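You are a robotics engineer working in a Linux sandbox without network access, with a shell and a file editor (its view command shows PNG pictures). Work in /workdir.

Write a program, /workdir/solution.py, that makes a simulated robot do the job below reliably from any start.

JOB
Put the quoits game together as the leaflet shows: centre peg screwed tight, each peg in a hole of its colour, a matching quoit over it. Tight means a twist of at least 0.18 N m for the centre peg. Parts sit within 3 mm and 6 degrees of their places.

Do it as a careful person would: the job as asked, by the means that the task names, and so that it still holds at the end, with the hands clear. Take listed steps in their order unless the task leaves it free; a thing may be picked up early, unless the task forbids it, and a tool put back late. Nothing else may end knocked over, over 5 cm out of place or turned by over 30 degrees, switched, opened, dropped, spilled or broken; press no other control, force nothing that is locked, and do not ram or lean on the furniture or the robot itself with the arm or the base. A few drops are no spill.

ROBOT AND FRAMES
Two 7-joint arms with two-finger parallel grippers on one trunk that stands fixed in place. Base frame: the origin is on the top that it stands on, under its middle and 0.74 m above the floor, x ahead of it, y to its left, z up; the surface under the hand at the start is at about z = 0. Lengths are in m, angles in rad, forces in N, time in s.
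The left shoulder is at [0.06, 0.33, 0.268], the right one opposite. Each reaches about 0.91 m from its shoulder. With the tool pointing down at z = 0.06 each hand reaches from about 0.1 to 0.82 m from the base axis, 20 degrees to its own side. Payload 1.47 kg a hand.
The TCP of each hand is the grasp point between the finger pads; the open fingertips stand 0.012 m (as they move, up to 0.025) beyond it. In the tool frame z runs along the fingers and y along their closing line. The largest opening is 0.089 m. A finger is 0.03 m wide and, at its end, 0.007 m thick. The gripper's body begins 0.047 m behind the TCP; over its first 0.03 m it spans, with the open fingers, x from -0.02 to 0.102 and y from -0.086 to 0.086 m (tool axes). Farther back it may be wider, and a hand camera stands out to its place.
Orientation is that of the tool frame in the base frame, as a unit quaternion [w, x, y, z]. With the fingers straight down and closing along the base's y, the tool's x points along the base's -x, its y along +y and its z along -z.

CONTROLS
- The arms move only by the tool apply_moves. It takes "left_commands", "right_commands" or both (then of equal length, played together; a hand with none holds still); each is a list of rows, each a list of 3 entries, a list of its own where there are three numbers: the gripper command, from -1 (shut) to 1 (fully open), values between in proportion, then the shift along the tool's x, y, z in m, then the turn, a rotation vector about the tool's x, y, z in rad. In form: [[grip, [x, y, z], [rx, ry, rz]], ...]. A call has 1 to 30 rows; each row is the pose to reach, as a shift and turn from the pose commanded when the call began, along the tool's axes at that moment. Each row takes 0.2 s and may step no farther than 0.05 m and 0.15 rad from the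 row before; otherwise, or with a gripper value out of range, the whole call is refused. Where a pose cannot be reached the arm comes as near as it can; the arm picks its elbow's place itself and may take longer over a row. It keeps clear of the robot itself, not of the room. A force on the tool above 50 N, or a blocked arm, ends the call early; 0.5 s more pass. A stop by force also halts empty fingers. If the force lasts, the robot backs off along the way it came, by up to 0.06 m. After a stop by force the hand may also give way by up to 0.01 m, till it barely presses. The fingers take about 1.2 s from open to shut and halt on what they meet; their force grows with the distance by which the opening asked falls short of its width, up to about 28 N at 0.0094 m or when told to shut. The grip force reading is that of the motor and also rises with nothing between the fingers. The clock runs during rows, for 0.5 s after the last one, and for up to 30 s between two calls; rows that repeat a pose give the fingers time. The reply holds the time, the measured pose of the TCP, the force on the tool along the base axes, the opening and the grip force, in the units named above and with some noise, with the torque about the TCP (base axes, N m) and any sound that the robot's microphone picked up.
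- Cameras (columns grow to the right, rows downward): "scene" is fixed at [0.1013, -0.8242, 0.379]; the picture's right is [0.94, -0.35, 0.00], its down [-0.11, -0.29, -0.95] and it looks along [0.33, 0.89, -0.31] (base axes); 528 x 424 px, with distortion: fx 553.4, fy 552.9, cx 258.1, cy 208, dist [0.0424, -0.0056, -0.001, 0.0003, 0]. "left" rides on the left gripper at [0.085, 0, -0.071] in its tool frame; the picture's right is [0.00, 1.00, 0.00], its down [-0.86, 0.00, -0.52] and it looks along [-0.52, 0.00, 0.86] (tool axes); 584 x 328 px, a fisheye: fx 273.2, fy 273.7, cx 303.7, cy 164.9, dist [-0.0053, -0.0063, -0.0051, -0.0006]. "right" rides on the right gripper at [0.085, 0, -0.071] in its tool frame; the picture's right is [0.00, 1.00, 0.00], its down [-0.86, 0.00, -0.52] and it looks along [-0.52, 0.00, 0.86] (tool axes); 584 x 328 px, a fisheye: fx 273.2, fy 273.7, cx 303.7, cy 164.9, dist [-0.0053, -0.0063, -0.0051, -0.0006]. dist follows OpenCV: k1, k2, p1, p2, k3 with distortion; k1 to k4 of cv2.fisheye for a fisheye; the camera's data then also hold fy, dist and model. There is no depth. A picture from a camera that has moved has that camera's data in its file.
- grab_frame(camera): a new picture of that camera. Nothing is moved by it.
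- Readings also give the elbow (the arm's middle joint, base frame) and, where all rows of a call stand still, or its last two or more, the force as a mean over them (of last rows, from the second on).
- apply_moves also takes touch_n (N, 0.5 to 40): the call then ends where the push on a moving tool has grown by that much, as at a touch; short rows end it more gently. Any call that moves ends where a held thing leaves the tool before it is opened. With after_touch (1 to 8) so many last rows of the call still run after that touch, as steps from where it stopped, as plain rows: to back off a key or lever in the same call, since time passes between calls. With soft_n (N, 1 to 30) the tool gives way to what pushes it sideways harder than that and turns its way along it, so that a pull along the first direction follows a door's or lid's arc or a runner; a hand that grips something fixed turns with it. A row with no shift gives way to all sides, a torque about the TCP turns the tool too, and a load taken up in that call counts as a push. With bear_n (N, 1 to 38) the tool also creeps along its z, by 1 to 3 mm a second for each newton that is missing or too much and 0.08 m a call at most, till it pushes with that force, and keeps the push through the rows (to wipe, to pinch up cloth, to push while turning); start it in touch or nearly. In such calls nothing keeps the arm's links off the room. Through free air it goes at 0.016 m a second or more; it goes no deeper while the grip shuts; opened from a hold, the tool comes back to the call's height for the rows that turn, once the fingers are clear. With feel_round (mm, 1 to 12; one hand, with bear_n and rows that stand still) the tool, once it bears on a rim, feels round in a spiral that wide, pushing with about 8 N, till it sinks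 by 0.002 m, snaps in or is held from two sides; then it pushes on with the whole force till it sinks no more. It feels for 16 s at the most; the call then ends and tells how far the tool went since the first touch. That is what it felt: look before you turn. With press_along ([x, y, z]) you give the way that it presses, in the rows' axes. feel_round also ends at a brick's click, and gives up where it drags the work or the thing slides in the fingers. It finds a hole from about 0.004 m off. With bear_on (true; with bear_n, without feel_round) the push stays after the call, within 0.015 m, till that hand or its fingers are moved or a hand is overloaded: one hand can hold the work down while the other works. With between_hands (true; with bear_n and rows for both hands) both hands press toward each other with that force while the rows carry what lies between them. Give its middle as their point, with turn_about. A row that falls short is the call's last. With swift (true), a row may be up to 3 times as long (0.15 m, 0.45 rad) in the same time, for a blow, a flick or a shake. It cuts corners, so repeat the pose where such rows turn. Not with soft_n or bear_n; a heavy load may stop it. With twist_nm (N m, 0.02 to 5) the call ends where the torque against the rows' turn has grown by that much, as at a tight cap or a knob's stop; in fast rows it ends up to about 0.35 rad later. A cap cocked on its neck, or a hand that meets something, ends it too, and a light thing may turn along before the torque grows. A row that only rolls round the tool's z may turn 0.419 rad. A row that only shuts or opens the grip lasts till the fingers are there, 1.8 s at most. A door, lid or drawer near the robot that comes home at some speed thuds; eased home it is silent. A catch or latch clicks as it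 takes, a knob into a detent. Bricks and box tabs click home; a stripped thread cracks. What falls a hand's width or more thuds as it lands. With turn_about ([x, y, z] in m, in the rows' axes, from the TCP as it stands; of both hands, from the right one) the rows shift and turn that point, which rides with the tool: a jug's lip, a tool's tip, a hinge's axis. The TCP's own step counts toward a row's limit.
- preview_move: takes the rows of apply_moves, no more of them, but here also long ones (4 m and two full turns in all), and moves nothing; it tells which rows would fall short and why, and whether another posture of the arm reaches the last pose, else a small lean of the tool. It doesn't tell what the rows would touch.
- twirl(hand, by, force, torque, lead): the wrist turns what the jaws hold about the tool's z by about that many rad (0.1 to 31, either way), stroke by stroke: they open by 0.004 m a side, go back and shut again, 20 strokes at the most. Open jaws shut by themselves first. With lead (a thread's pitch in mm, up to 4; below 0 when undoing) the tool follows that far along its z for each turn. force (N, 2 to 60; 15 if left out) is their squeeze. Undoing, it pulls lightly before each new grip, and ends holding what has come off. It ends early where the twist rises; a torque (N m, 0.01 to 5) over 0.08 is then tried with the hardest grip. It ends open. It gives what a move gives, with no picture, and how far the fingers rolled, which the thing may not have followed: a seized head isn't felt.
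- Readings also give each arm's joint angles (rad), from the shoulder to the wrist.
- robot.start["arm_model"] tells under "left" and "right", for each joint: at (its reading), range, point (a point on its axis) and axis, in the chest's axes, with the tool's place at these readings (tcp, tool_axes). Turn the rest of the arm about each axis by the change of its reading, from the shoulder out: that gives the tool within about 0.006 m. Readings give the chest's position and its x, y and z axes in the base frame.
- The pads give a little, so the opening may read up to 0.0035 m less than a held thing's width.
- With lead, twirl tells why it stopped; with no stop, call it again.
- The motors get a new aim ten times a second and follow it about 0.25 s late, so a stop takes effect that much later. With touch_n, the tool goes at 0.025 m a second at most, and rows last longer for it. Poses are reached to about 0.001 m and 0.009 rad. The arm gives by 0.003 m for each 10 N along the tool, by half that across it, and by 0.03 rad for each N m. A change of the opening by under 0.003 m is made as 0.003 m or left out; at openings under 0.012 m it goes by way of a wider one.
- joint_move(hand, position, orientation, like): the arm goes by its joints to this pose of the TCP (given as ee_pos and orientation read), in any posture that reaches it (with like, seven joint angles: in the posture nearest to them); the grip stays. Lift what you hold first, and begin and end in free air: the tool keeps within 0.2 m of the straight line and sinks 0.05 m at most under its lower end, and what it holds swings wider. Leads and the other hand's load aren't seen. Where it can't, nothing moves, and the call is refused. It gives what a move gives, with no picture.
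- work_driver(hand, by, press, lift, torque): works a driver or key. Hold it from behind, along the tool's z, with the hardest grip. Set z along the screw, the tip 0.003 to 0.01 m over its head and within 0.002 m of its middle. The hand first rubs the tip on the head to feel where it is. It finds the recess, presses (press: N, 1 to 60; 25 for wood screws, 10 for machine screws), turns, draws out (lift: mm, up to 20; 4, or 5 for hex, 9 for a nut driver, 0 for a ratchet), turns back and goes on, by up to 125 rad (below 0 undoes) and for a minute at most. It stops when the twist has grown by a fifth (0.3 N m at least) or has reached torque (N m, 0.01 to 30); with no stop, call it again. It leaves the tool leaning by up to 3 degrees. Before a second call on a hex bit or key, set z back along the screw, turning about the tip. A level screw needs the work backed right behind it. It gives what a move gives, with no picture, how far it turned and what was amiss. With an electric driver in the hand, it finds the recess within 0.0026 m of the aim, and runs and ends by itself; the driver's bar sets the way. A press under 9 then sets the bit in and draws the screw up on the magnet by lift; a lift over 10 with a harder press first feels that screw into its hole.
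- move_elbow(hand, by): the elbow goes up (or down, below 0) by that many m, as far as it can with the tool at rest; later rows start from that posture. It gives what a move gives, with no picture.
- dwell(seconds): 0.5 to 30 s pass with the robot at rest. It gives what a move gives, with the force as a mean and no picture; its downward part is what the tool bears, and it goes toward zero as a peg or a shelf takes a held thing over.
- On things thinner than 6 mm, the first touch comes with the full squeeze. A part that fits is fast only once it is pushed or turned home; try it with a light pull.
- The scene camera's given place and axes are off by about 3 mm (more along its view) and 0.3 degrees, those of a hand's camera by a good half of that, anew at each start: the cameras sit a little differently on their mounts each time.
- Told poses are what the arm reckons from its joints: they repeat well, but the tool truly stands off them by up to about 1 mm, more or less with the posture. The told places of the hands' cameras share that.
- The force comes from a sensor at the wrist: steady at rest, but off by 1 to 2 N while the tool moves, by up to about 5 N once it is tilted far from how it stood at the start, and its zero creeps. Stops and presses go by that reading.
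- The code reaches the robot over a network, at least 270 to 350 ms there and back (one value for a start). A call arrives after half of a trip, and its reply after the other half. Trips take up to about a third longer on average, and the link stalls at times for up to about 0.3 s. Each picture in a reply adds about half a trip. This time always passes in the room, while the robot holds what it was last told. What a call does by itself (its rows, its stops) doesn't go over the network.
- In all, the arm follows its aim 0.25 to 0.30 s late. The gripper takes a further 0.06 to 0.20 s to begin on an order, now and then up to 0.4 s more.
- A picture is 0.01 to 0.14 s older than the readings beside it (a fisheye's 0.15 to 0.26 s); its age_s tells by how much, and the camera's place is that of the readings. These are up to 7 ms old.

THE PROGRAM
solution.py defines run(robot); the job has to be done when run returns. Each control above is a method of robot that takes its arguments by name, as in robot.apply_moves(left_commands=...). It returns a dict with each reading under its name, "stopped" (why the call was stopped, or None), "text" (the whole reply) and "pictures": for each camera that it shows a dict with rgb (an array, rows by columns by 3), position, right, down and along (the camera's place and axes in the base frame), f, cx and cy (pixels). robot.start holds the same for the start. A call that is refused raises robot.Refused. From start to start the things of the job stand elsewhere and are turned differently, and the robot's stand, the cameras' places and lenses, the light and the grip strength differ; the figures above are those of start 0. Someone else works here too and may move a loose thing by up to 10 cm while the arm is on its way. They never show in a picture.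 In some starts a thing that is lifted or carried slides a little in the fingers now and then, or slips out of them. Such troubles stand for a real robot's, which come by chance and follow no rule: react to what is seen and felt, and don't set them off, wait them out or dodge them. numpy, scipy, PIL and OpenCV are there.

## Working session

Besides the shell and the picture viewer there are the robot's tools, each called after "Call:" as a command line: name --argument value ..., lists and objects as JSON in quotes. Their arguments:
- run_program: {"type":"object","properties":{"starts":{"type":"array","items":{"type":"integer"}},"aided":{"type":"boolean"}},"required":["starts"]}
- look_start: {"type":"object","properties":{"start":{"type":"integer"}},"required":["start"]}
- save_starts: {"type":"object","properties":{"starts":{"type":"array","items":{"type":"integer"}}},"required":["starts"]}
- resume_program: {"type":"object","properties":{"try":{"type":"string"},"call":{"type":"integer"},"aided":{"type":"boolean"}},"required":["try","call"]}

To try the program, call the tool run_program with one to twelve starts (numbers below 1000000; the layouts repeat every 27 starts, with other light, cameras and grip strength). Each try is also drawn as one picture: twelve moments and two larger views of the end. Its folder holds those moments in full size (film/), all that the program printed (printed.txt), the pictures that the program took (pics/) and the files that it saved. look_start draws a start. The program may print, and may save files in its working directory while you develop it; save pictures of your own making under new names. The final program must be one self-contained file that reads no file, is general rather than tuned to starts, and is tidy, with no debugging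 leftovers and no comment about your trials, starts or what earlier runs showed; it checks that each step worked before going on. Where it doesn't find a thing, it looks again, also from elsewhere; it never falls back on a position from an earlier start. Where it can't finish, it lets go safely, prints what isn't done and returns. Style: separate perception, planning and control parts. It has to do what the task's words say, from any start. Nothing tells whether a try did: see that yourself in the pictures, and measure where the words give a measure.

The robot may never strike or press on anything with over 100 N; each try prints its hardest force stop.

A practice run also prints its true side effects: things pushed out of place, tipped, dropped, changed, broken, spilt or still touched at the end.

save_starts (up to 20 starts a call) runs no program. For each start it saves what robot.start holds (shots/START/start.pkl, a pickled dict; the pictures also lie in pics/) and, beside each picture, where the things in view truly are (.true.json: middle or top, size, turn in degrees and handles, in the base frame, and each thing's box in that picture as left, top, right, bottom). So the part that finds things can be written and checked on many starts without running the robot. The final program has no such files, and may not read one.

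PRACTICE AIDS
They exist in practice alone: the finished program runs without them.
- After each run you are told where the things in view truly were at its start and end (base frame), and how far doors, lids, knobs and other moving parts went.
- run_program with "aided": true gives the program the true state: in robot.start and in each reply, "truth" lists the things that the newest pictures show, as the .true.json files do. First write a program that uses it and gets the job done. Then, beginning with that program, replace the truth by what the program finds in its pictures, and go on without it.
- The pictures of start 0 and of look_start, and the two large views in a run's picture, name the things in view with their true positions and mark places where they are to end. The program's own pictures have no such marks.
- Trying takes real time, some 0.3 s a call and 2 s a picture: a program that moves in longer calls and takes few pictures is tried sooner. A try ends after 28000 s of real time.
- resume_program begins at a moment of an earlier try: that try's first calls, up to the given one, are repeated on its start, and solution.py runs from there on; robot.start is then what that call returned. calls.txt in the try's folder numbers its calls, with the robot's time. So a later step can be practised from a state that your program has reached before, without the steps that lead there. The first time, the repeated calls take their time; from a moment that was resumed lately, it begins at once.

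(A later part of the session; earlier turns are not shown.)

```bash
cd /workdir && cat src/90_job* tmp/dev.py tmp/kin.py
```

```text
# ---- The job ----------------------------------------------------------------

def survey(body):
    """Finds the room and the parts from where the hands stand, and the hand cameras' true places."""
    first = {camera: [body.view(camera, picture)] for camera, picture in body.robot.start["pictures"].items()}
    for tries_left in (1, 0):
        for name, views in body.look_round().items():
            first[name] += views
        views = [view for own in first.values() for view in own]
        try:
            scene = Scene(find_room(ColourMap(views, (0.25, 0), 0.95, 0.004)))
            break
        except Trouble:
            if not tries_left:
                raise
            for hand in body.hands.values():
                hand.feel_toward(shift(z=0.08) @ hand.pose)
    scene.take_stock(views)
    flat = [part for part in scene.parts if part.kind in ("bar", "quoit")]
    for name in HANDS:
        body.mounts[name] = calibrate(first[name], flat, body.mounts[name])
    return scene, views


class Job:
    """Decides, from what is known of the parts, which step comes next."""

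    def __init__(self, robot):
        self.body = Body(robot)
        self.scene, views = survey(self.body)
        self.worker = Worker(self.body, self.scene)
        self.planner = self.worker.planner
        self.first_views, self.site, self.tight, self.inspected = views, None, False, False

    def undone(self):
        seats = [f"{seat.name} in its place" for seat in self.scene.seats if not seat.part]
        return seats + ["centre peg tight"] * (not self.tight) + ["last check"] * (not self.inspected)

    def step(self):
        scene = self.scene
        if scene.held:
            return self.put_back()
        if set(scene.missing) - {scene.holder}:
            views, self.first_views = self.first_views, ()
            return self.worker.seek(views)
        self.first_views = ()
        if self.site is None:
            self.site = choose_site(self.planner)
        if scene.upper in scene.built:
            self.site = scene.lower.pose
        else:
            laid = apart(scene.lower.pose, self.site) < 0.015 and abs(wrap(heading(scene.lower.pose) - heading(self.site), np.pi)) < 0.1
            scene.seats[0].part = scene.lower if laid else None
            for part in scene.loose:
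                if in_the_way(self.site, part):
                    return self.move_aside(part)
        if scene.centre in scene.built and not self.tight:
            self.worker.screw_tight()
            self.tight = True
            return None
        for stage in (scene.seats[:1], scene.seats[1:2], scene.seats[2:3], scene.seats[3:7], scene.seats[7:]):
            empty = [seat for seat in stage if not seat.part]
            if empty:
                return self.fill([Seat("lower bar", self.site)] if empty[0] is scene.seats[0] else empty)
        self.verify(scene.seats)
        self.inspected = True
        return None

    def fill(self, seats):
        """Brings a loose part into one of these seats, or a step nearer to it."""
        worker, plans = self.worker, []
        options = {part: [seat for seat in seats if seat.name == part.name] for part in self.scene.loose}
        options = {part: fitting for part, fitting in options.items() if fitting}
        for part, fitting in options.items():
            reach = not part.lying and self.planner.transfer(part, [seat.pose for seat in fitting])
            plans += [(reach, part)] if reach else []
        if not plans:
            part = next(iter(options))
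            return self.make_possible(part, [seat.pose for seat in options[part]])
        reach, part = min(plans, key=lambda plan: plan[0].cost)
        if not worker.take(part, reach):
            return None
        seat = worker.bring(options[part])
        if not seat.bar:
            return self.put_down(seat.pose)
        if part.kind == "quoit":
            worker.lay_over_peg(seat)
        else:
            worker.insert(seat)
        seat.part = part
        if not worker.confirm(seat, worker.look()):
            self.verify([seat])
        return None

    def put_down(self, pose):
        part = self.scene.held
        self.worker.set_down(pose)
        if part not in self.scene.track(self.worker.look(), part):
            self.scene.lose(part)

    def make_possible(self, part, goals):
        """Stands a peg up, passes a part to the other hand, or moves a neighbour that takes the hand's room."""
        if self.shift_part(part, goals):
            return
        stuck = not any(self.planner.picking(hand, part, grip) for hand in HANDS for _, grip in grips_of(part))
        point = part.middle if stuck else goals[0][:3, 3]
        neighbours = [other for other in self.scene.loose if other is not part and (other.kind != "peg" or other.lying)]
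        neighbours.sort(key=lambda other: np.linalg.norm(other.placed_balls()[:, :3] - point, axis=1).min())
        if not any(self.shift_part(other, []) for other in neighbours[:3]):
            raise Trouble(f"no hand can bring the {part.name} to its place")

    def move_aside(self, part):
        goals = [placed.pose for placed in finished_game(self.site) if placed.name == part.name]
        if not self.shift_part(part, goals):
            self.make_possible(part, [])

    def shift_part(self, part, goals):
        """Moves a part to a free spot from which it can go on to one of the goals; False if there is none."""
        plan = stopover(self.planner, part, self.site, goals)
        if plan and self.worker.take(part, plan[0]):
            self.put_down(self.worker.bring([Seat(part.name, plan[1])]).pose)
        return bool(plan)

    def put_back(self):
        """Sets the held part down on a free spot."""
        worker, part = self.worker, self.scene.held
        part.pose = worker.hand.pose @ worker.grip
        site = part.pose if self.site is None else self.site
        for upright in (True, False) if part.is_rod else (False,):
            for spot in free_spots(self.planner, part, site, [worker.hand.name], upright):
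                if self.planner.placing(worker.hand.name, part, worker.grip, [spot]):
                    return self.put_down(worker.bring([Seat(part.name, spot)]).pose)
        raise Trouble(f"there is no free spot for the {part.name}")

    def verify(self, seats):
        """Looks from several sides, until the part of each of these seats has been seen in its place."""
        scene, eyes, unseen = self.scene, [], list(seats)
        for _ in range(3 + len(seats) // 3):
            view = unseen and self.worker.look_at(unseen[0].pose[:3, 3], 0.27, eyes)
            if not view:
                break
            eyes.append(view.eye)
            scene.track(view)
            unseen = [seat for seat in unseen if not (in_plain_view(view, seat.part) and self.worker.confirm(seat, view))]
        for seat in unseen:
            if seat in scene.seats[3:] or not self.tight:
                scene.lose(seat.part)
                seat.part = None
        if unseen:
            raise Trouble("not seen in place: " + ", ".join(seat.name for seat in unseen))

    def work(self):
        troubles = 0
        for _ in range(90):
            if not self.undone() or troubles > 16:
                return
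            try:
                self.step()
            except Trouble as trouble:
                print(f"Trouble: {trouble}")
                troubles += 1
                self.recover()

    def recover(self):
        self.planner.avoid_last_attempt()
        for action in (self.worker.check_hold, self.worker.lift_clear):
            try:
                action()
            except Trouble as trouble:
                print(f"Trouble: {trouble}")

    def withdraw(self):
        """Lets go of anything still held, and takes the hands away from the game."""
        worker = self.worker
        try:
            if self.scene.held:
                self.put_back()
        except Trouble:
            if self.scene.held:
                worker.hand.feel_toward(shift(z=-worker.hand.pose[2, 3]) @ worker.hand.pose, 3.0)
                worker.let_go()
        worker.lift_clear()
        other = other_hand(worker.hand.name)
        worker.rest(worker.hand, self.planner.parks_beside(other, self.body.postures[other], hand_balls(FULL_GAP)))


def run(robot):
    try:
        job = Job(robot)
    except Trouble as trouble:
        print(f"Nothing is done: {trouble}")
        return
    job.work()
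    try:
        job.withdraw()
    except Trouble as trouble:
        print(f"Trouble: {trouble}")
    print("Not done: " + "; ".join(job.undone()) if job.undone() else "The quoits game is put together.")
# ---- practice harness
import pickle, time, traceback
DEV = dict(truth=[], n=2, log=[], t0=time.time(), job=None, calls=0)
np.set_printoptions(suppress=True, linewidth=200, legacy='1.25')
def mm(v): return np.round(np.asarray(v) * 1000, 1).tolist()
def say(*a): print('[%4.0f %4.0f p%d c%d]' % (DEV.get('time', 0), time.time() - DEV['t0'], DEV['n'], DEV['calls']), *a, flush=True)
class Proxy:
    def __init__(s, r): s.r, s.start, s.Refused = r, r.start, r.Refused
    def __getattr__(s, name):
        def call(**k):
            rep = getattr(s.r, name)(**k); DEV['calls'] += 1
            if name == 'grab_frame': DEV['truth'] = rep.get('truth', []); DEV['n'] += 1; DEV['pic'] = (k['camera'], rep['pictures'][k['camera']])
            else:
                DEV['time'] = rep['time_s']
                if rep['stopped'] and 'as much as was asked' not in rep['stopped']: say('   STOP', name, rep['stopped'][:150])
                if name == 'joint_move':
                    d = np.array(rep[k['hand'] + '_joint angles']) - k['like']
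                    if np.abs(d).max() > 0.3: say('   JM off', d.round(2), np.round(k['like'], 2))
                snd = {a: b for a, b in rep.items() if 'sound' in a or 'hear' in a}
                if snd: say('   SOUND', snd)
            return rep
        return call
def terr(part):
    T = [t for t in DEV['truth'] if t['name'].endswith(part.name if part.kind != 'holder' else 'holder')]
    if not T: return '?'
    t = min(T, key=lambda t: np.linalg.norm(part.middle - t['centre']))
    mid = part.middle if part.is_rod else carry(part.pose, [0, 0, {'quoit': .007, 'holder': .011}.get(part.kind, .016 if part.colour == 'red' else .01)])
    s = str(mm(mid - t['centre'])).replace(' ', '')
    if part.kind in ('bar', 'holder'): s += 'y%.1f' % wrap(np.degrees(heading(part.pose)) - t['yaw'], 180)
    if t['tilt'] or lean(part.pose) > .01: s += 't%d/%.1f' % (t['tilt'], np.degrees(lean(part.pose)))
    return s
def short(p): return ''.join(w[0] for w in p.name.split())
def hook(cls, name, before=None, after=None):
    f = getattr(cls, name)
    def g(self, *a, **k):
        if before: before(self, *a, **k)
        r = f(self, *a, **k)
        if after: after(self, r, *a, **k)
        return r
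    setattr(cls, name, g)
def logview(body, view, camera, picture=None):
    j = DEV['job']; sc = getattr(j, 'scene', None); w = getattr(j, 'worker', None)
    pic = picture or DEV['pic'][1]
    DEV['log'].append(dict(n=DEV['n'], camera=camera, png=cv2.imencode('.png', np.asarray(pic['rgb']))[1], pic={k: v for k, v in pic.items() if k != 'rgb'},
        st={k: v for k, v in body.readings.items() if k.startswith(('left', 'right')) and 'joints' not in k}, mount=body.mounts[camera], truth=DEV['truth'],
        parts=[(p.kind, p.colour, p.pose.copy(), p is sc.held, p in sc.built) for p in sc.parts] if sc else [], grip=w and w.grip,
        room=sc and (sc.room.table, sc.room.half_size, sc.room.leaflet)))
hook(Body, 'view', after=logview)
hook(Job, '__init__', before=lambda s, r: DEV.update(job=s), after=lambda s, r, _: say('survey: missing', [p.name for p in s.scene.missing], 'mounts', {h: (mm(s.body.mounts[h][:3, 3]), mm(rotvec(s.body.mounts[h]))) for h in HANDS}, '\n     ', ' '.join(short(p) + str(np.round(p.middle[:2], 3)) + 'L' * int(p.lying) for p in s.scene.parts)))
hook(Scene, 'track', after=lambda s, r, v, w=None: say('  track', ' '.join(short(p) + terr(p) for p in r)))
hook(Scene, 'measure_seat', after=lambda s, r, v, seat: say('  seat', r, terr(seat.bar), mm(seat.pose[:2, 3])))
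hook(Scene, 'find_seated', after=lambda s, r, v, seat: say('  seated', seat.name, '%.2f' % r[0], 'off', mm((r[1].pose - seat.pose)[:2, 3]), 'lean %.1f' % np.degrees(lean(r[1].pose)), terr(r[1])))
hook(Scene, 'take_stock', after=lambda s, r, v: say('  stock', len(v), 'missing', [p.name for p in s.missing]))
hook(Worker, 'take', before=lambda s, p, r: say('TAKE', p.name, r.hand, 'cost %.1f' % r.cost, 'at', p.middle.round(3), 'tilt %.0f' % np.degrees(np.pi - lean(r.contact)), 'q', r.posture.round(1)), after=lambda s, res, p, r: say('  took', res, s.hand.gap, s.hand.reading('grip_force')))
hook(Worker, 'bring', before=lambda s, seats: say(' BRING', [x.pose[:2, 3].round(3).tolist() for x in seats]), after=lambda s, r, seats: say('  q', s.hand.posture.round(1)))
hook(Worker, 'look_at', before=lambda s, p, *a: say(' LOOK AT', p.round(2)))
hook(Worker, 'let_go', before=lambda s: say('  let go at', mm((s.hand.pose @ s.grip)[:3, 3]), 'F', s.hand.reading('wrist_force')))
hook(Worker, 'screw_tight', before=lambda s: say('SCREW'))
hook(Worker, 'tighten', after=lambda s, r: say('  twist %.2f' % r))
hook(Hand, 'roll', after=lambda s, r, a, st, **k: k and say('   roll %.2f' % a, 'stop' * bool(r), mm(s.pose[:3, 3]), 'F', s.reading('wrist_force'), 'M', s.reading('moment'), s.gap))
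hook(HoleSearch, 'missed', before=lambda s, o: say('   miss aim', mm(s.best()), 'at', mm(o)))
hook(Worker, 'touch_down', after=lambda s, r, pose, h: say('   touch', r, mm(s.offset(pose)), 'F', s.hand.reading('wrist_force')))
hook(Worker, 'press_home', after=lambda s, r, seat, h: say('   press', r, mm(s.offset(seat.pose))))
class Enough(BaseException): pass
def cap(s):
    if DEV.get('time', 0) > CAP_S or DEV.get('tr', 0) >= CAP_T: raise Enough()
hook(Job, 'step', before=cap)
hook(Job, 'recover', before=lambda s: DEV.update(tr=DEV.get('tr', 0) + 1))
CAP_S, CAP_T = 1700, 7
hook(Job, 'work', after=lambda s, r: say('final', ' '.join(short(p) + terr(p) for p in s.scene.parts)))
hook(Job, 'verify', before=lambda s, seats: say('VERIFY', len(seats)))
hook(Job, 'put_back', before=lambda s: say('PUT BACK'))
hook(Job, 'shift_part', before=lambda s, p, g: say('SHIFT', p.name))
_fih = find_in_hand
def find_in_hand(view, part, tool):
    r = _fih(view, part, tool); d = inverse(tool) @ r[1].pose @ inverse(part.pose) @ tool
    say('  in hand %.2f' % r[0], 'd', mm(d[:3, 3]), 'rot', np.degrees(rotvec(d)).round(1).tolist(), 'origin moved', mm((inverse(tool) @ r[1].pose - inverse(tool) @ part.pose)[:3, 3]), terr(r[1])); return r
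_fq = find_quoit_in_hand
def find_quoit_in_hand(view, part, tool, f):
    r = _fq(view, part, tool, f); say('  in hand %.2f' % r[0], 'moved', mm((r[1].pose - part.pose)[:3, 3]), terr(r[1])); return r
_cs = choose_site
def choose_site(p):
    r = _cs(p); say('site', r[:2, 3].round(3), np.degrees(heading(r)).round()); return r
_run = run
def run(robot):
    try: _run(Proxy(robot))
    except Enough: say('CAPPED')
    except Exception: traceback.print_exc(); print(traceback.format_exc())
    finally:
        say('END'); pickle.dump(DEV['log'], open('log.pkl', 'wb'))
# kinematic dry run of the whole job with perfect perception
import os; os.environ['OMP_NUM_THREADS']='1'; os.environ['OPENBLAS_NUM_THREADS']='1'
import sys,pickle,time,json,glob,traceback; sys.path.insert(0,'/workdir/tmp'); os.chdir('/workdir')
import sol; from sol import *
from layouts import truth
np.set_printoptions(suppress=True, linewidth=200, legacy='1.25')
def tpart(t):
    n=t['name'];c=np.array(t['centre']);yaw=np.radians(t['yaw'])
    if 'bar' in n: return Part('bar','red' if 'lower' in n else 'blue',flat_pose(c[0],c[1],yaw))
    if 'quoit' in n: return Part('quoit',n.split()[0],shift(c[0],c[1]))
    if 'holder' in n: return Part('holder','brown',flat_pose(c[0],c[1],yaw))
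    if n=='leaflet': return None
    p=Part('centre peg','yellow',shift()) if 'centre' in n else Part('peg',n.split()[0],shift())
    return p.at(lying_pose(p,c[0],c[1],yaw) if t['tilt']>60 else shift(c[0],c[1],c[2]-p.rod[1]/2))
def setup(k):
    st=pickle.load(open(f'shots/{k}/start.pkl','rb')); T=truth(k)
    parts=[p for p in map(tpart,T) if p]
    if not any(p.kind=='holder' for p in parts):
        P=np.array([p.middle for p in parts if p.kind=='peg']); d=P[0]-P[1]; parts.append(Part('holder','brown',flat_pose(*P.mean(0)[:2],np.arctan2(d[1],d[0]))))
    rooms=pickle.load(open('tmp/rooms.pkl','rb')) if os.path.exists('tmp/rooms.pkl') else {}
    if k in rooms: room=Room(*rooms[k])
    else:
        t=[t for t in T if t['name']=='leaflet'][0]; yaw=np.radians(t['yaw'])
        if np.array([-np.sin(yaw),np.cos(yaw)])@(np.array(t['centre'][:2])-np.mean([p.middle[:2] for p in parts],0))<0: yaw+=np.pi
        leaf=flat_pose(*t['centre'][:2],yaw); ty=np.round(yaw/(np.pi/4))*np.pi/4
        room=Room(flat_pose(*t['centre'][:2],ty)@shift(0,.11-.407),np.array([.62,.407]),leaf)
    return st,room,parts
class Fake:
    class Refused(Exception): pass
    def __init__(s,st):
        s.start=st; s.arms={h:Arm(st,h) for h in HANDS}; s.q={h:np.array(st[h+'_joint angles']) for h in HANDS}; s.gap={h:FULL_GAP for h in HANDS}; s.job=None; s.legs=0; s.travel=0; s.strokes=0; s.worst=1
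    def reply(s,stopped=None):
        r={'stopped':stopped}
        for h in HANDS:
            T=s.arms[h].tool(s.q[h])[0]
            r.update({h+'_ee_pos':T[:3,3],h+'_orientation':np.roll(Rotation.from_matrix(T[:3,:3]).as_quat(),1),h+'_joint angles':s.q[h].copy(),h+'_finger_gap':s.gap[h],h+'_grip_force':25,h+'_moment':[0,0,0]})
        return r
    def joint_move(s,hand,position,orientation,like):
        s.legs+=1; s.travel+=np.abs(np.array(like)-s.q[hand]).max(); s.q[hand]=np.array(like); return s.reply()
    def apply_moves(s,**k):
        stopped=None
        for h in HANDS:
            rows=k.get(h+'_commands')
            if not rows: continue
            T0=s.arms[h].tool(s.q[h])[0]; w=s.job and s.job.worker
            g=rows[-1][0]; s.gap[h]=(g+1)/2*FULL_GAP if g>-1 else s.closing
            for _,d,r in rows:
                T=T0@shift(*d)@turn(*r)
                if w and s.job.scene.held and 'touch_n' in k and T[2,3]<T0[2,3]:
                    z=(T@w.grip)[2,3]
                    if z<s.floor: T=shift(z=s.floor-z)@T; stopped='touch'
                (q,),miss=s.arms[h].follow(s.q[h],T); s.q[h]=q
                if miss[0]>.002: print('   !! row falls short',h,miss.round(3)); break
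                if stopped: break
            if w:
                if not s.arms[h].within_limits(s.q[h],0): print('   !! limit',h,s.q[h].round(2))
                room=w.planner.space(h,[],s.q[other_hand(h)]).room(s.q[h],hand_balls(s.gap[h]))[0]
                if room<-.003: print('   !! room',h,room.round(3))
            if 'twist_nm' in k and w: s.strokes+=1; stopped='twist' if s.strokes>2 else None
        return s.reply(stopped)
class FV:
    def __init__(s,eye): s.eye=eye
V='-v' in sys.argv
def dry(k,jitter=None):
    st,room,parts=setup(k); R=Fake(st)
    def survey(body):
        sc=Scene(room); body.look_round()
        for p in parts:
            q=[q for q in sc.missing if (q.kind,q.colour)==(p.kind,p.colour)]
            if q: q[0].pose=p.pose; sc.missing.remove(q[0]); sc.parts.append(q[0])
        return sc,[]
    sol.survey=survey; sol.in_plain_view=lambda v,p:True
    Body.view=lambda s,c,p=None:FV(carry(s.hands[c].pose,EYE))
    Scene.track=lambda s,v,w=None:list(s.parts); Scene.measure_seat=lambda s,v,seat:True
    def mg(s,v): s.scene.held.pose=s.hand.pose@s.grip; return True
    Worker.measure_grip=mg; Worker.tighten=lambda s:.28
    def confirm(s,seat,v): seat.part.pose=seat.pose; return True
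    Worker.confirm=confirm
    log=[]
    def take(s,p,r): R.closing=WIDTH[p.kind]; log.append(''.join(w[0] for w in p.name.split())+':'+r.hand[0]+'%.0f'%np.degrees(np.pi-lean(r.contact))); V and print(log[-1],p.middle.round(3)); return O['take'](s,p,r)
    def bring(s,seats): R.floor=seats[0].pose[2,3]+.004*(seats[0].name=='centre peg' and bool(seats[0].bar)); log[-1]+='*'*(not seats[0].bar); return O['bring'](s,seats)
    def screw(s): R.closing=.026; return O['screw_tight'](s)
    Worker.take,Worker.bring,Worker.screw_tight=take,bring,screw
    t=time.process_time(); job=Job(R); R.job=job
    if job.scene.missing and set(job.scene.missing)-{job.scene.holder}: print(k,'incomplete truth',[p.name for p in job.scene.missing]); return
    job.work()
    try: job.withdraw()
    except Trouble as e: print('withdraw',e)
    print(k,'cpu %.0f legs %d travel %.0f'%(time.process_time()-t,R.legs,R.travel),'parks',[len(job.planner.parks[h]) for h in HANDS],'site',None if job.site is None else job.site[:2,3].round(2),' '.join(log),'UNDONE '+str(job.undone()) if job.undone() else 'ok',flush=True)
O={n:getattr(Worker,n) for n in ('take','bring','screw_tight')}
if __name__=='__main__':
    for k in [int(a) for a in sys.argv[1:] if a!='-v']:
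        try: dry(k)
        except Exception: print(k,traceback.format_exc())
```

```bash
cd /workdir && cat src/30_view* src/40_search*
```

```text
# =============================================================================
# PERCEPTION
# =============================================================================

# ---- Pictures ---------------------------------------------------------------

COLOURS = ("red", "blue", "yellow", "wood", "brown", "mat", "pale")


def ramp(value, low, high):
    return np.clip((value - low) / (high - low), 0, 1)


def colour_shares(rgb):
    """How much each pixel has of each of COLOURS. The green mat serves as the white balance."""
    log = np.log(cv2.GaussianBlur(rgb.astype(np.float32), (0, 0), 0.6) + 8)
    red, blue, light = log[..., 0] - log[..., 1], log[..., 2] - log[..., 1], log.mean(axis=-1)
    green = (red + blue < -0.15) & (red < 0.08) & (blue < 0.1) & (blue > -0.6) & (light > 3.6)
    mat = [np.median(c[green]) for c in (red, blue, light)] if green.mean() > 0.03 else (-0.08, -0.18, 4.7)
    red, blue, light = red - mat[0], blue - mat[1], light - mat[2]
    lit = ramp(light, -2.2, -1.7)
    is_red = ramp(red + np.minimum(blue, 0), 0.55, 0.8)
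    is_blue = ramp(blue - 0.5 * np.maximum(red, 0), 0.28, 0.48) * lit
    is_yellow = ramp(-blue - red, -0.02, 0.1) * ramp(-blue, 0.2, 0.3)
    is_wood = ramp(red - blue, 0.12, 0.22) * ramp(red, 0.09, 0.16) * (1 - is_red) * (1 - is_yellow)
    is_brown = is_wood * ramp(red, 0.3, 0.42) * ramp(-light, -0.1, 0.15)
    is_mat = (1 - ramp(np.hypot(red, blue), 0.08, 0.15)) * lit * ramp(-light, -0.6, -0.4)
    is_pale = (1 - ramp(np.hypot(red - 0.12, blue - 0.16), 0.1, 0.2)) * ramp(light, -0.3, 0.1)
    return np.stack([is_red, is_blue, is_yellow, is_wood, is_brown, is_mat, is_pale], axis=-1).astype(np.float32)


def pixels_at(image, uv):
    """Bilinear samples of an image at any array of pixel positions."""
    flat = uv.reshape(-1, 2).astype(np.float32)
    padded = np.resize(flat, (-(-len(flat) // 1024), 1024, 2))
    image = image.reshape(image.shape[:2] + (-1,))
    values = [cv2.remap(image[..., k:k + 4], padded, None, cv2.INTER_LINEAR).reshape(padded.size // 2, -1)
              for k in range(0, image.shape[2], 4)]
    return np.hstack(values)[:len(flat)].reshape(uv.shape[:-1] + (-1,))


class View:
    """A picture with its camera. `mount` corrects the camera's given pose."""

    def __init__(self, picture, mount=np.eye(4)):
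        self.rgb = np.asarray(picture["rgb"], np.float32)
        self.given = shift(*picture["position"])
        axes = np.transpose([picture["right"], picture["down"], picture["along"]])
        self.given[:3, :3] = Rotation.from_matrix(axes).as_matrix()
        self.pose = self.given @ mount
        self.focal = np.array([picture["f"], picture.get("fy", picture["f"])])
        self.centre = np.array([picture["cx"], picture["cy"]])
        self.fisheye = picture.get("model") == "fisheye"
        self.dist = list(picture.get("dist", [0.0] * 5))
        self.shares = colour_shares(self.rgb)
        rows, columns = np.indices(self.rgb.shape[:2])
        self.offsets = (np.stack([columns, rows], axis=-1) - self.centre) / self.focal
        self.usable = (np.linalg.norm(self.offsets, axis=-1) < 1.0).astype(np.float32)
        self.usable[[0, -1]] = self.usable[:, [0, -1]] = 0

    @property
    def eye(self):
        return self.pose[:3, 3]

    def project(self, points, pose=None):
        pose = self.pose if pose is None else pose
        x, y, z = np.moveaxis((points - pose[:3, 3]) @ pose[:3, :3], -1, 0)
        if self.fisheye:
            k1, k2, k3, k4 = self.dist
            radius = np.hypot(x, y) + 1e-9
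            angle = np.minimum(np.arctan2(radius, z), 1.4)
            a2 = angle * angle
            scale = angle * (1 + a2 * (k1 + a2 * (k2 + a2 * (k3 + a2 * k4)))) / radius
            u, v = x * scale, y * scale
        else:
            k1, k2, p1, p2, k3 = self.dist
            z = np.maximum(z, 1e-6)
            x, y = np.clip(x / z, -1.2, 1.2), np.clip(y / z, -1.2, 1.2)
            r2 = x * x + y * y
            scale = 1 + r2 * (k1 + r2 * (k2 + r2 * k3))
            u, v = x * scale + 2 * p1 * x * y + p2 * (r2 + 2 * x * x), y * scale + p1 * (r2 + 2 * y * y) + 2 * p2 * x * y
        return np.stack([u, v], axis=-1) * self.focal + self.centre

    def hide(self, spheres):
        """Marks the pixels that these spheres cover as unusable."""
        centres, radii = spheres[:, :3], spheres[:, 3]
        offsets = self.offsets[1::3, 1::3]
        size = np.linalg.norm(offsets, axis=-1, keepdims=True)
        angle = size if self.fisheye else np.arctan(size)
        rays = np.concatenate([unit(offsets) * np.sin(angle), np.cos(angle)], axis=-1) @ self.pose[:3, :3].T
        distance = np.linalg.norm(centres - self.eye, axis=1)
        seen = distance > 1.6 * radii
        covered = (rays @ unit(centres[seen] - self.eye).T > np.sqrt(1 - (radii[seen] / distance[seen]) ** 2)).any(axis=-1)
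        self.usable = self.usable * (1 - cv2.resize(covered.astype(np.float32), self.usable.shape[::-1]))

    def without(self, parts):
        """The same view with the pixels of these parts left out."""
        view = copy.copy(self)
        if parts:
            view.hide(np.vstack([part.placed_balls() for part in parts]) + [0, 0, 0, 0.003])
        return view

    def sees(self, points):
        return pixels_at(self.usable, self.project(points))[..., 0] > 0.5

    def sample(self, points):
        """Colour shares at points, and a weight that grows with the picture's detail there."""
        uv = self.project(points)
        distance = np.linalg.norm(points - self.eye, axis=-1)
        detail = (self.eye[2] / distance ** 3) ** 1.5 * (1.0 if self.fisheye else 2.0)
        return pixels_at(self.shares, uv), detail * (pixels_at(self.usable, uv)[..., 0] > 0.5)


def blend(views, points):
    """Weighted mean of what several views show at points, and the summed weight."""
    total, weight = 0.0, 0.0
    for view in views:
        shares, detail = view.sample(points)
        total, weight = total + shares * detail[..., None], weight + detail
    return total / (weight[..., None] + 1e-9), weight


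class ColourMap:
    """What several views show on a few level sheets over a square of the table."""
    HEIGHTS = np.array([0.0, 0.01, 0.02, 0.04, 0.065, 0.09, 0.12, 0.15])

    def __init__(self, views, centre, half_size, cell):
        self.views, self.cell = views, cell
        self.xs, self.ys = (np.arange(c - half_size, c + half_size, cell) for c in centre[:2])
        self.sheets = {}

    def sheet(self, index):
        if index not in self.sheets:
            points = lattice(self.xs, self.ys, [self.HEIGHTS[index]]).reshape(len(self.xs), len(self.ys), 3)
            shares, weight = blend(self.views, points)
            self.sheets[index] = np.dstack([shares, weight]).astype(np.float32)
        return self.sheets[index]

    def sample(self, points):
        level = np.searchsorted((self.HEIGHTS[1:] + self.HEIGHTS[:-1]) / 2, points[..., 2])
        uv = (points[..., [1, 0]] - [self.ys[0], self.xs[0]]) / self.cell
        values = np.zeros(points.shape[:-1] + (len(COLOURS) + 1,), np.float32)
        for index in np.unique(level):
            values[level == index] = pixels_at(self.sheet(index), uv[level == index])
        return values[..., :-1], values[..., -1]

    def places(self, colour, height, least=0.35):
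        """Where a sheet shows a colour."""
        sheet = self.sheet(int(np.argmin(np.abs(self.HEIGHTS - height))))
        i, j = np.nonzero(sheet[..., COLOURS.index(colour)] > least)
        return np.c_[self.xs[i], self.ys[j]]
# ---- Search for parts -------------------------------------------------------

@dataclass
class Patch:
    """Points on or round a part, and the colours that they have to show (or, below zero, must not)."""
    points: np.ndarray
    colours: dict
    floor: float = 0.0  # the score when the colours are wrong
    unseen: float = 0.0  # the score when the patch is hidden

    def score(self, source, poses):
        shares, weight = source.sample(self.points @ poses[:, :3, :3].transpose(0, 2, 1) + poses[:, None, :3, 3])
        gains = np.array([self.colours.get(colour, 0.0) for colour in COLOURS], np.float32)
        seen = weight > 0.05
        mean = np.sum(shares @ gains * seen, axis=1) / np.maximum(seen.sum(axis=1), 1) + (gains.min() < 0)
        return np.where(seen.mean(axis=1) > 0.4, self.floor + (1 - self.floor) * np.clip(mean, 0, 1), self.unseen)


def patches_of(part):
    """What a part looks like where it lies or stands on its own."""
    own, other = {part.colour: 1.0}, {part.colour: -1.0}
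    if part.kind == "bar":
        discs = [circle(0.0135, BAR[2], 8, side * HOLE_OFFSET) for side in (1, -1)]
        top = lattice([-0.085, -0.065, -0.04, 0.04, 0.065, 0.085], [-0.016, 0.016], [BAR[2]])
        ends = lattice([-0.15, 0.15], [-0.012, 0.012], [BAR[2]])
        own = {part.colour: 1.5}
        return [Patch(np.vstack(discs), own), Patch(discs[0], own, unseen=0.8), Patch(discs[1], own, unseen=0.8),
                Patch(top, {"wood": 1.0}), Patch(top * [1, 2.2, 1], {"wood": -1.0}, 0.3, 0.8), Patch(ends, {"wood": -1.0}, 0.5, 0.9)]
    if part.kind == "holder":
        top = lattice(np.linspace(-0.092, 0.092, 9), [-0.017, 0.017], [HOLDER[2]])
        ends = lattice([-0.112, 0.112], [-0.012, 0.012], [HOLDER[2]])
        return [Patch(top, {"brown": 1.0, "red": 0.6, "blue": 0.6}), Patch(top, {"brown": 2.0}),
                Patch(top * [1, 2.2, 1], {"brown": -1.0}, 0.3, 0.8), Patch(ends, {"brown": -1.0}, 0.5, 0.8)]
    if part.kind == "quoit":
        ring = circle(QUOIT_RADIUS, 0.01)
        return [Patch(ring, {part.colour: 2.5}), Patch(ring, {part.colour: 1.0, "wood": 1.0}),
                Patch(circle(0.017, 0.01, 8), {"mat": 1.0}, 0.3), Patch(circle(0.051, 0.01, 12), other, 0.3, 0.8)]
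    radius, length = part.rod
    if part.lying:
        start = 0.022 if part.kind == "peg" else 0.006
        shaft = lattice([0], [-0.4 * radius, 0.4 * radius], np.linspace(start, length - 0.007, 8))
        foot = {"wood": 1.0} if part.kind == "peg" else own
        return [Patch(shaft, own), Patch(shaft[[0, 7, 8, 15]], own), Patch(lattice([0], [0], [0.005, 0.009]), foot, 0.4),
                Patch(shaft * [1, 4.6, 1], {"mat": 1.0}, 0.1, 0.6), Patch(lattice([0], [0], [-0.008, length + 0.01]), other, 0.3, 0.7)]
    heights = ColourMap.HEIGHTS - (part.pose[2, 3] if part.kind == "peg" else 0.0)
    on = [Patch(circle(0.5 * radius, z, 4), own) for z in heights[3:6]]
    above = heights[6 if part.kind == "peg" else 7]
    return on + [Patch(circle(radius + 0.009, heights[4], 8), other, 0.3), Patch(circle(0.002, above, 3), other, 0.5, 0.8)]


def likeness(source, part, poses):
    """From 0 to 1: how well the part, at each of the poses, explains what a view or a colour map shows."""
    scores, alive = np.ones(len(poses)), np.arange(len(poses))
    for patch in patches_of(part):
        if len(alive):
            scores[alive] *= patch.score(source, poses[alive])
            alive = alive[scores[alive] > 0.03]
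    return scores


def flat_poses(places, yaws, local=np.eye(4)):
    """`local` turned by each of the yaws and moved to each of the places."""
    poses = np.tile([turn(z=yaw) @ local for yaw in yaws], (len(places), 1, 1, 1))
    poses[..., :2, 3] += np.asarray(places)[:, None, :2]
    return poses.reshape(-1, 4, 4)


def search(colour_map, room, part, least):
    """The places on the table at which the map shows a part like this one, as (score, part)."""
    if part.kind == "bar":
        height, turns, local = BAR[2], 60, shift(-HOLE_OFFSET, 0.0135)
    elif part.kind == "holder":
        height, turns, local = HOLDER[2], 36, shift(y=0.017)
    elif part.kind == "quoit":
        height, turns, local = 0.01, 12, shift(QUOIT_RADIUS)
    elif part.lying:
        height, turns, local = 0.01, 24, lying_pose(part)
    else:
        height, turns, local = 0.065, 1, shift(z=part.pose[2, 3])
    places = colour_map.places(part.colour, height)
    places = places[room.is_open(places @ np.eye(2, 3))]
    if turns > 1 and len(places):
        places = places[np.unique(np.round(places / 0.006), axis=0, return_index=True)[1]]
    if not len(places):
        return []
    poses = flat_poses(places, np.arange(turns) * 2 * np.pi / turns, local)
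    scores = likeness(colour_map, part, poses)
    middles = poses[:, :2, :3] @ carry(inverse(part.pose), part.middle) + poses[:, :2, 3]
    found = []
    while scores.max() > least / 2 and len(found) < 8:
        best = np.argmax(scores)
        found.append(sharpen(colour_map, part.at(poses[best]), turning=turns > 12))
        scores[np.linalg.norm(middles - middles[best], axis=1) < (0.025 if turns == 1 else 0.06)] = 0
    return [item for item in found if item[0] > least]


def sharpen(source, part, turning):
    """Moves a part to the middle of the nearby poses that fit best."""
    for step in (0.003, 0.0015):
        moves = lattice(step * np.arange(-2, 3), step * np.arange(-2, 3), 8 * step * np.arange(-2, 3) if turning else [0])
        centred = shift(*-part.middle[:2]) @ part.pose
        poses = np.array([flat_pose(*move) @ centred for move in moves + [*part.middle[:2], 0]])
        scores = likeness(source, part, poses)
        move = np.average(moves, axis=0, weights=(scores / (scores.max() + 1e-9)) ** 8 + 1e-12)
        part = part.at(flat_pose(*(move + [*part.middle[:2], 0])) @ centred)
    return scores.max(), part


# ---- Search for the table and the leaflet -----------------------------------

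def find_table(colour_map):
    """Pose and half size of the rectangle round the mat on which the robot stands."""
    sheet = colour_map.sheet(0)
    mat = ndimage.binary_opening(sheet[..., COLOURS.index("mat")] > 0.6, iterations=3)
    labels, count = ndimage.label(mat)
    places = lattice(colour_map.xs, colour_map.ys, [0]).reshape(*mat.shape, 3)
    close = np.linalg.norm(places - [0.2, 0, 0], axis=-1) < 0.4
    if not (mat & close).any():
        raise Trouble("the table is not in view")
    mat = labels == np.argmax(np.bincount(labels[mat & close], minlength=count + 1))
    rim = places[ndimage.binary_dilation(mat, iterations=5) & (sheet[..., COLOURS.index("wood")] > 0.4)]

    def straightness(yaw):
        cells = np.round((carry(turn(z=-yaw), rim)[:, :2] + 3) / (2 * colour_map.cell)).astype(int)
        return sum(np.sum(np.bincount(cells[:, axis]) ** 3.0) for axis in (0, 1))

    frame = turn(z=max(np.radians(np.arange(0, 90, 0.5)), key=straightness))
    low, high = np.percentile(carry(frame.T, places[mat])[:, :2], [0.2, 99.8], axis=0)
    return frame @ shift(*(low + high) / 2), (high - low) / 2


def leaflet_likeness(views, poses):
    """The leaflet's face is pale and hides the mat from every view; mat shows close round its foot."""
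    width, depth, height = LEAFLET

    def on_face(xs, rises):
        return lattice(xs, [0], rises) @ [[1, 0, 0], [0, 1, 0], [0, depth, height]] - [0, depth / 2, 0]

    def most(points, colour):
        points = points @ poses[:, :3, :3].transpose(0, 2, 1) + poses[:, None, :3, 3]
        samples = [view.sample(points) for view in views]
        return np.max([shares[..., COLOURS.index(colour)] * (weight > 0.1) for shares, weight in samples], axis=0).mean(axis=1)

    across, inner, outer = np.linspace(-0.2, 0.2, 7), width / 2 - 0.008, width / 2 + 0.012
    foot, sides = on_face(across, [0.025]), on_face([-inner, inner], [0.05, 0.15, 0.3])
    return ((1 - most(foot, "mat")) * most(foot, "pale") * (1 - most(sides, "mat")) * (0.3 + 0.7 * most(sides, "pale"))
            * most(lattice(across, [-depth / 2 - 0.012], [0]), "mat")
            * (0.3 + 0.7 * most(on_face([-outer, outer], [0.05, 0.15, 0.3]), "mat")))


def find_room(colour_map):
    """The leaflet stands with its back to the wall, along one of the table's sides."""
    table, half_size = find_table(colour_map)
    best = (0.0, None)
    for quarter in range(4):
        frame, half = table @ turn(z=quarter * np.pi / 2), np.roll(half_size, quarter)
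        places = lattice(np.arange(0.15 - half[0], half[0] - 0.15, 0.02), half[1] - np.arange(0.06, 0.24, 0.012), [0])
        poses = frame @ flat_poses(places, np.radians([-8, -4, 0, 4, 8]))
        if len(poses):
            leaflet = poses[np.argmax(leaflet_likeness(colour_map.views, poses))]
            steps = np.arange(-3, 4)
            poses = leaflet @ flat_poses(lattice(0.005 * steps, 0.003 * steps, [0]), 0.015 * steps)
            scores = leaflet_likeness(colour_map.views, poses)
            if scores.max() > best[0]:
                best = (scores.max(), Room(frame, half, poses[np.argmax(scores)]))
    if best[0] < 0.15:
        raise Trouble("the leaflet is not in view")
    return best[1]
```

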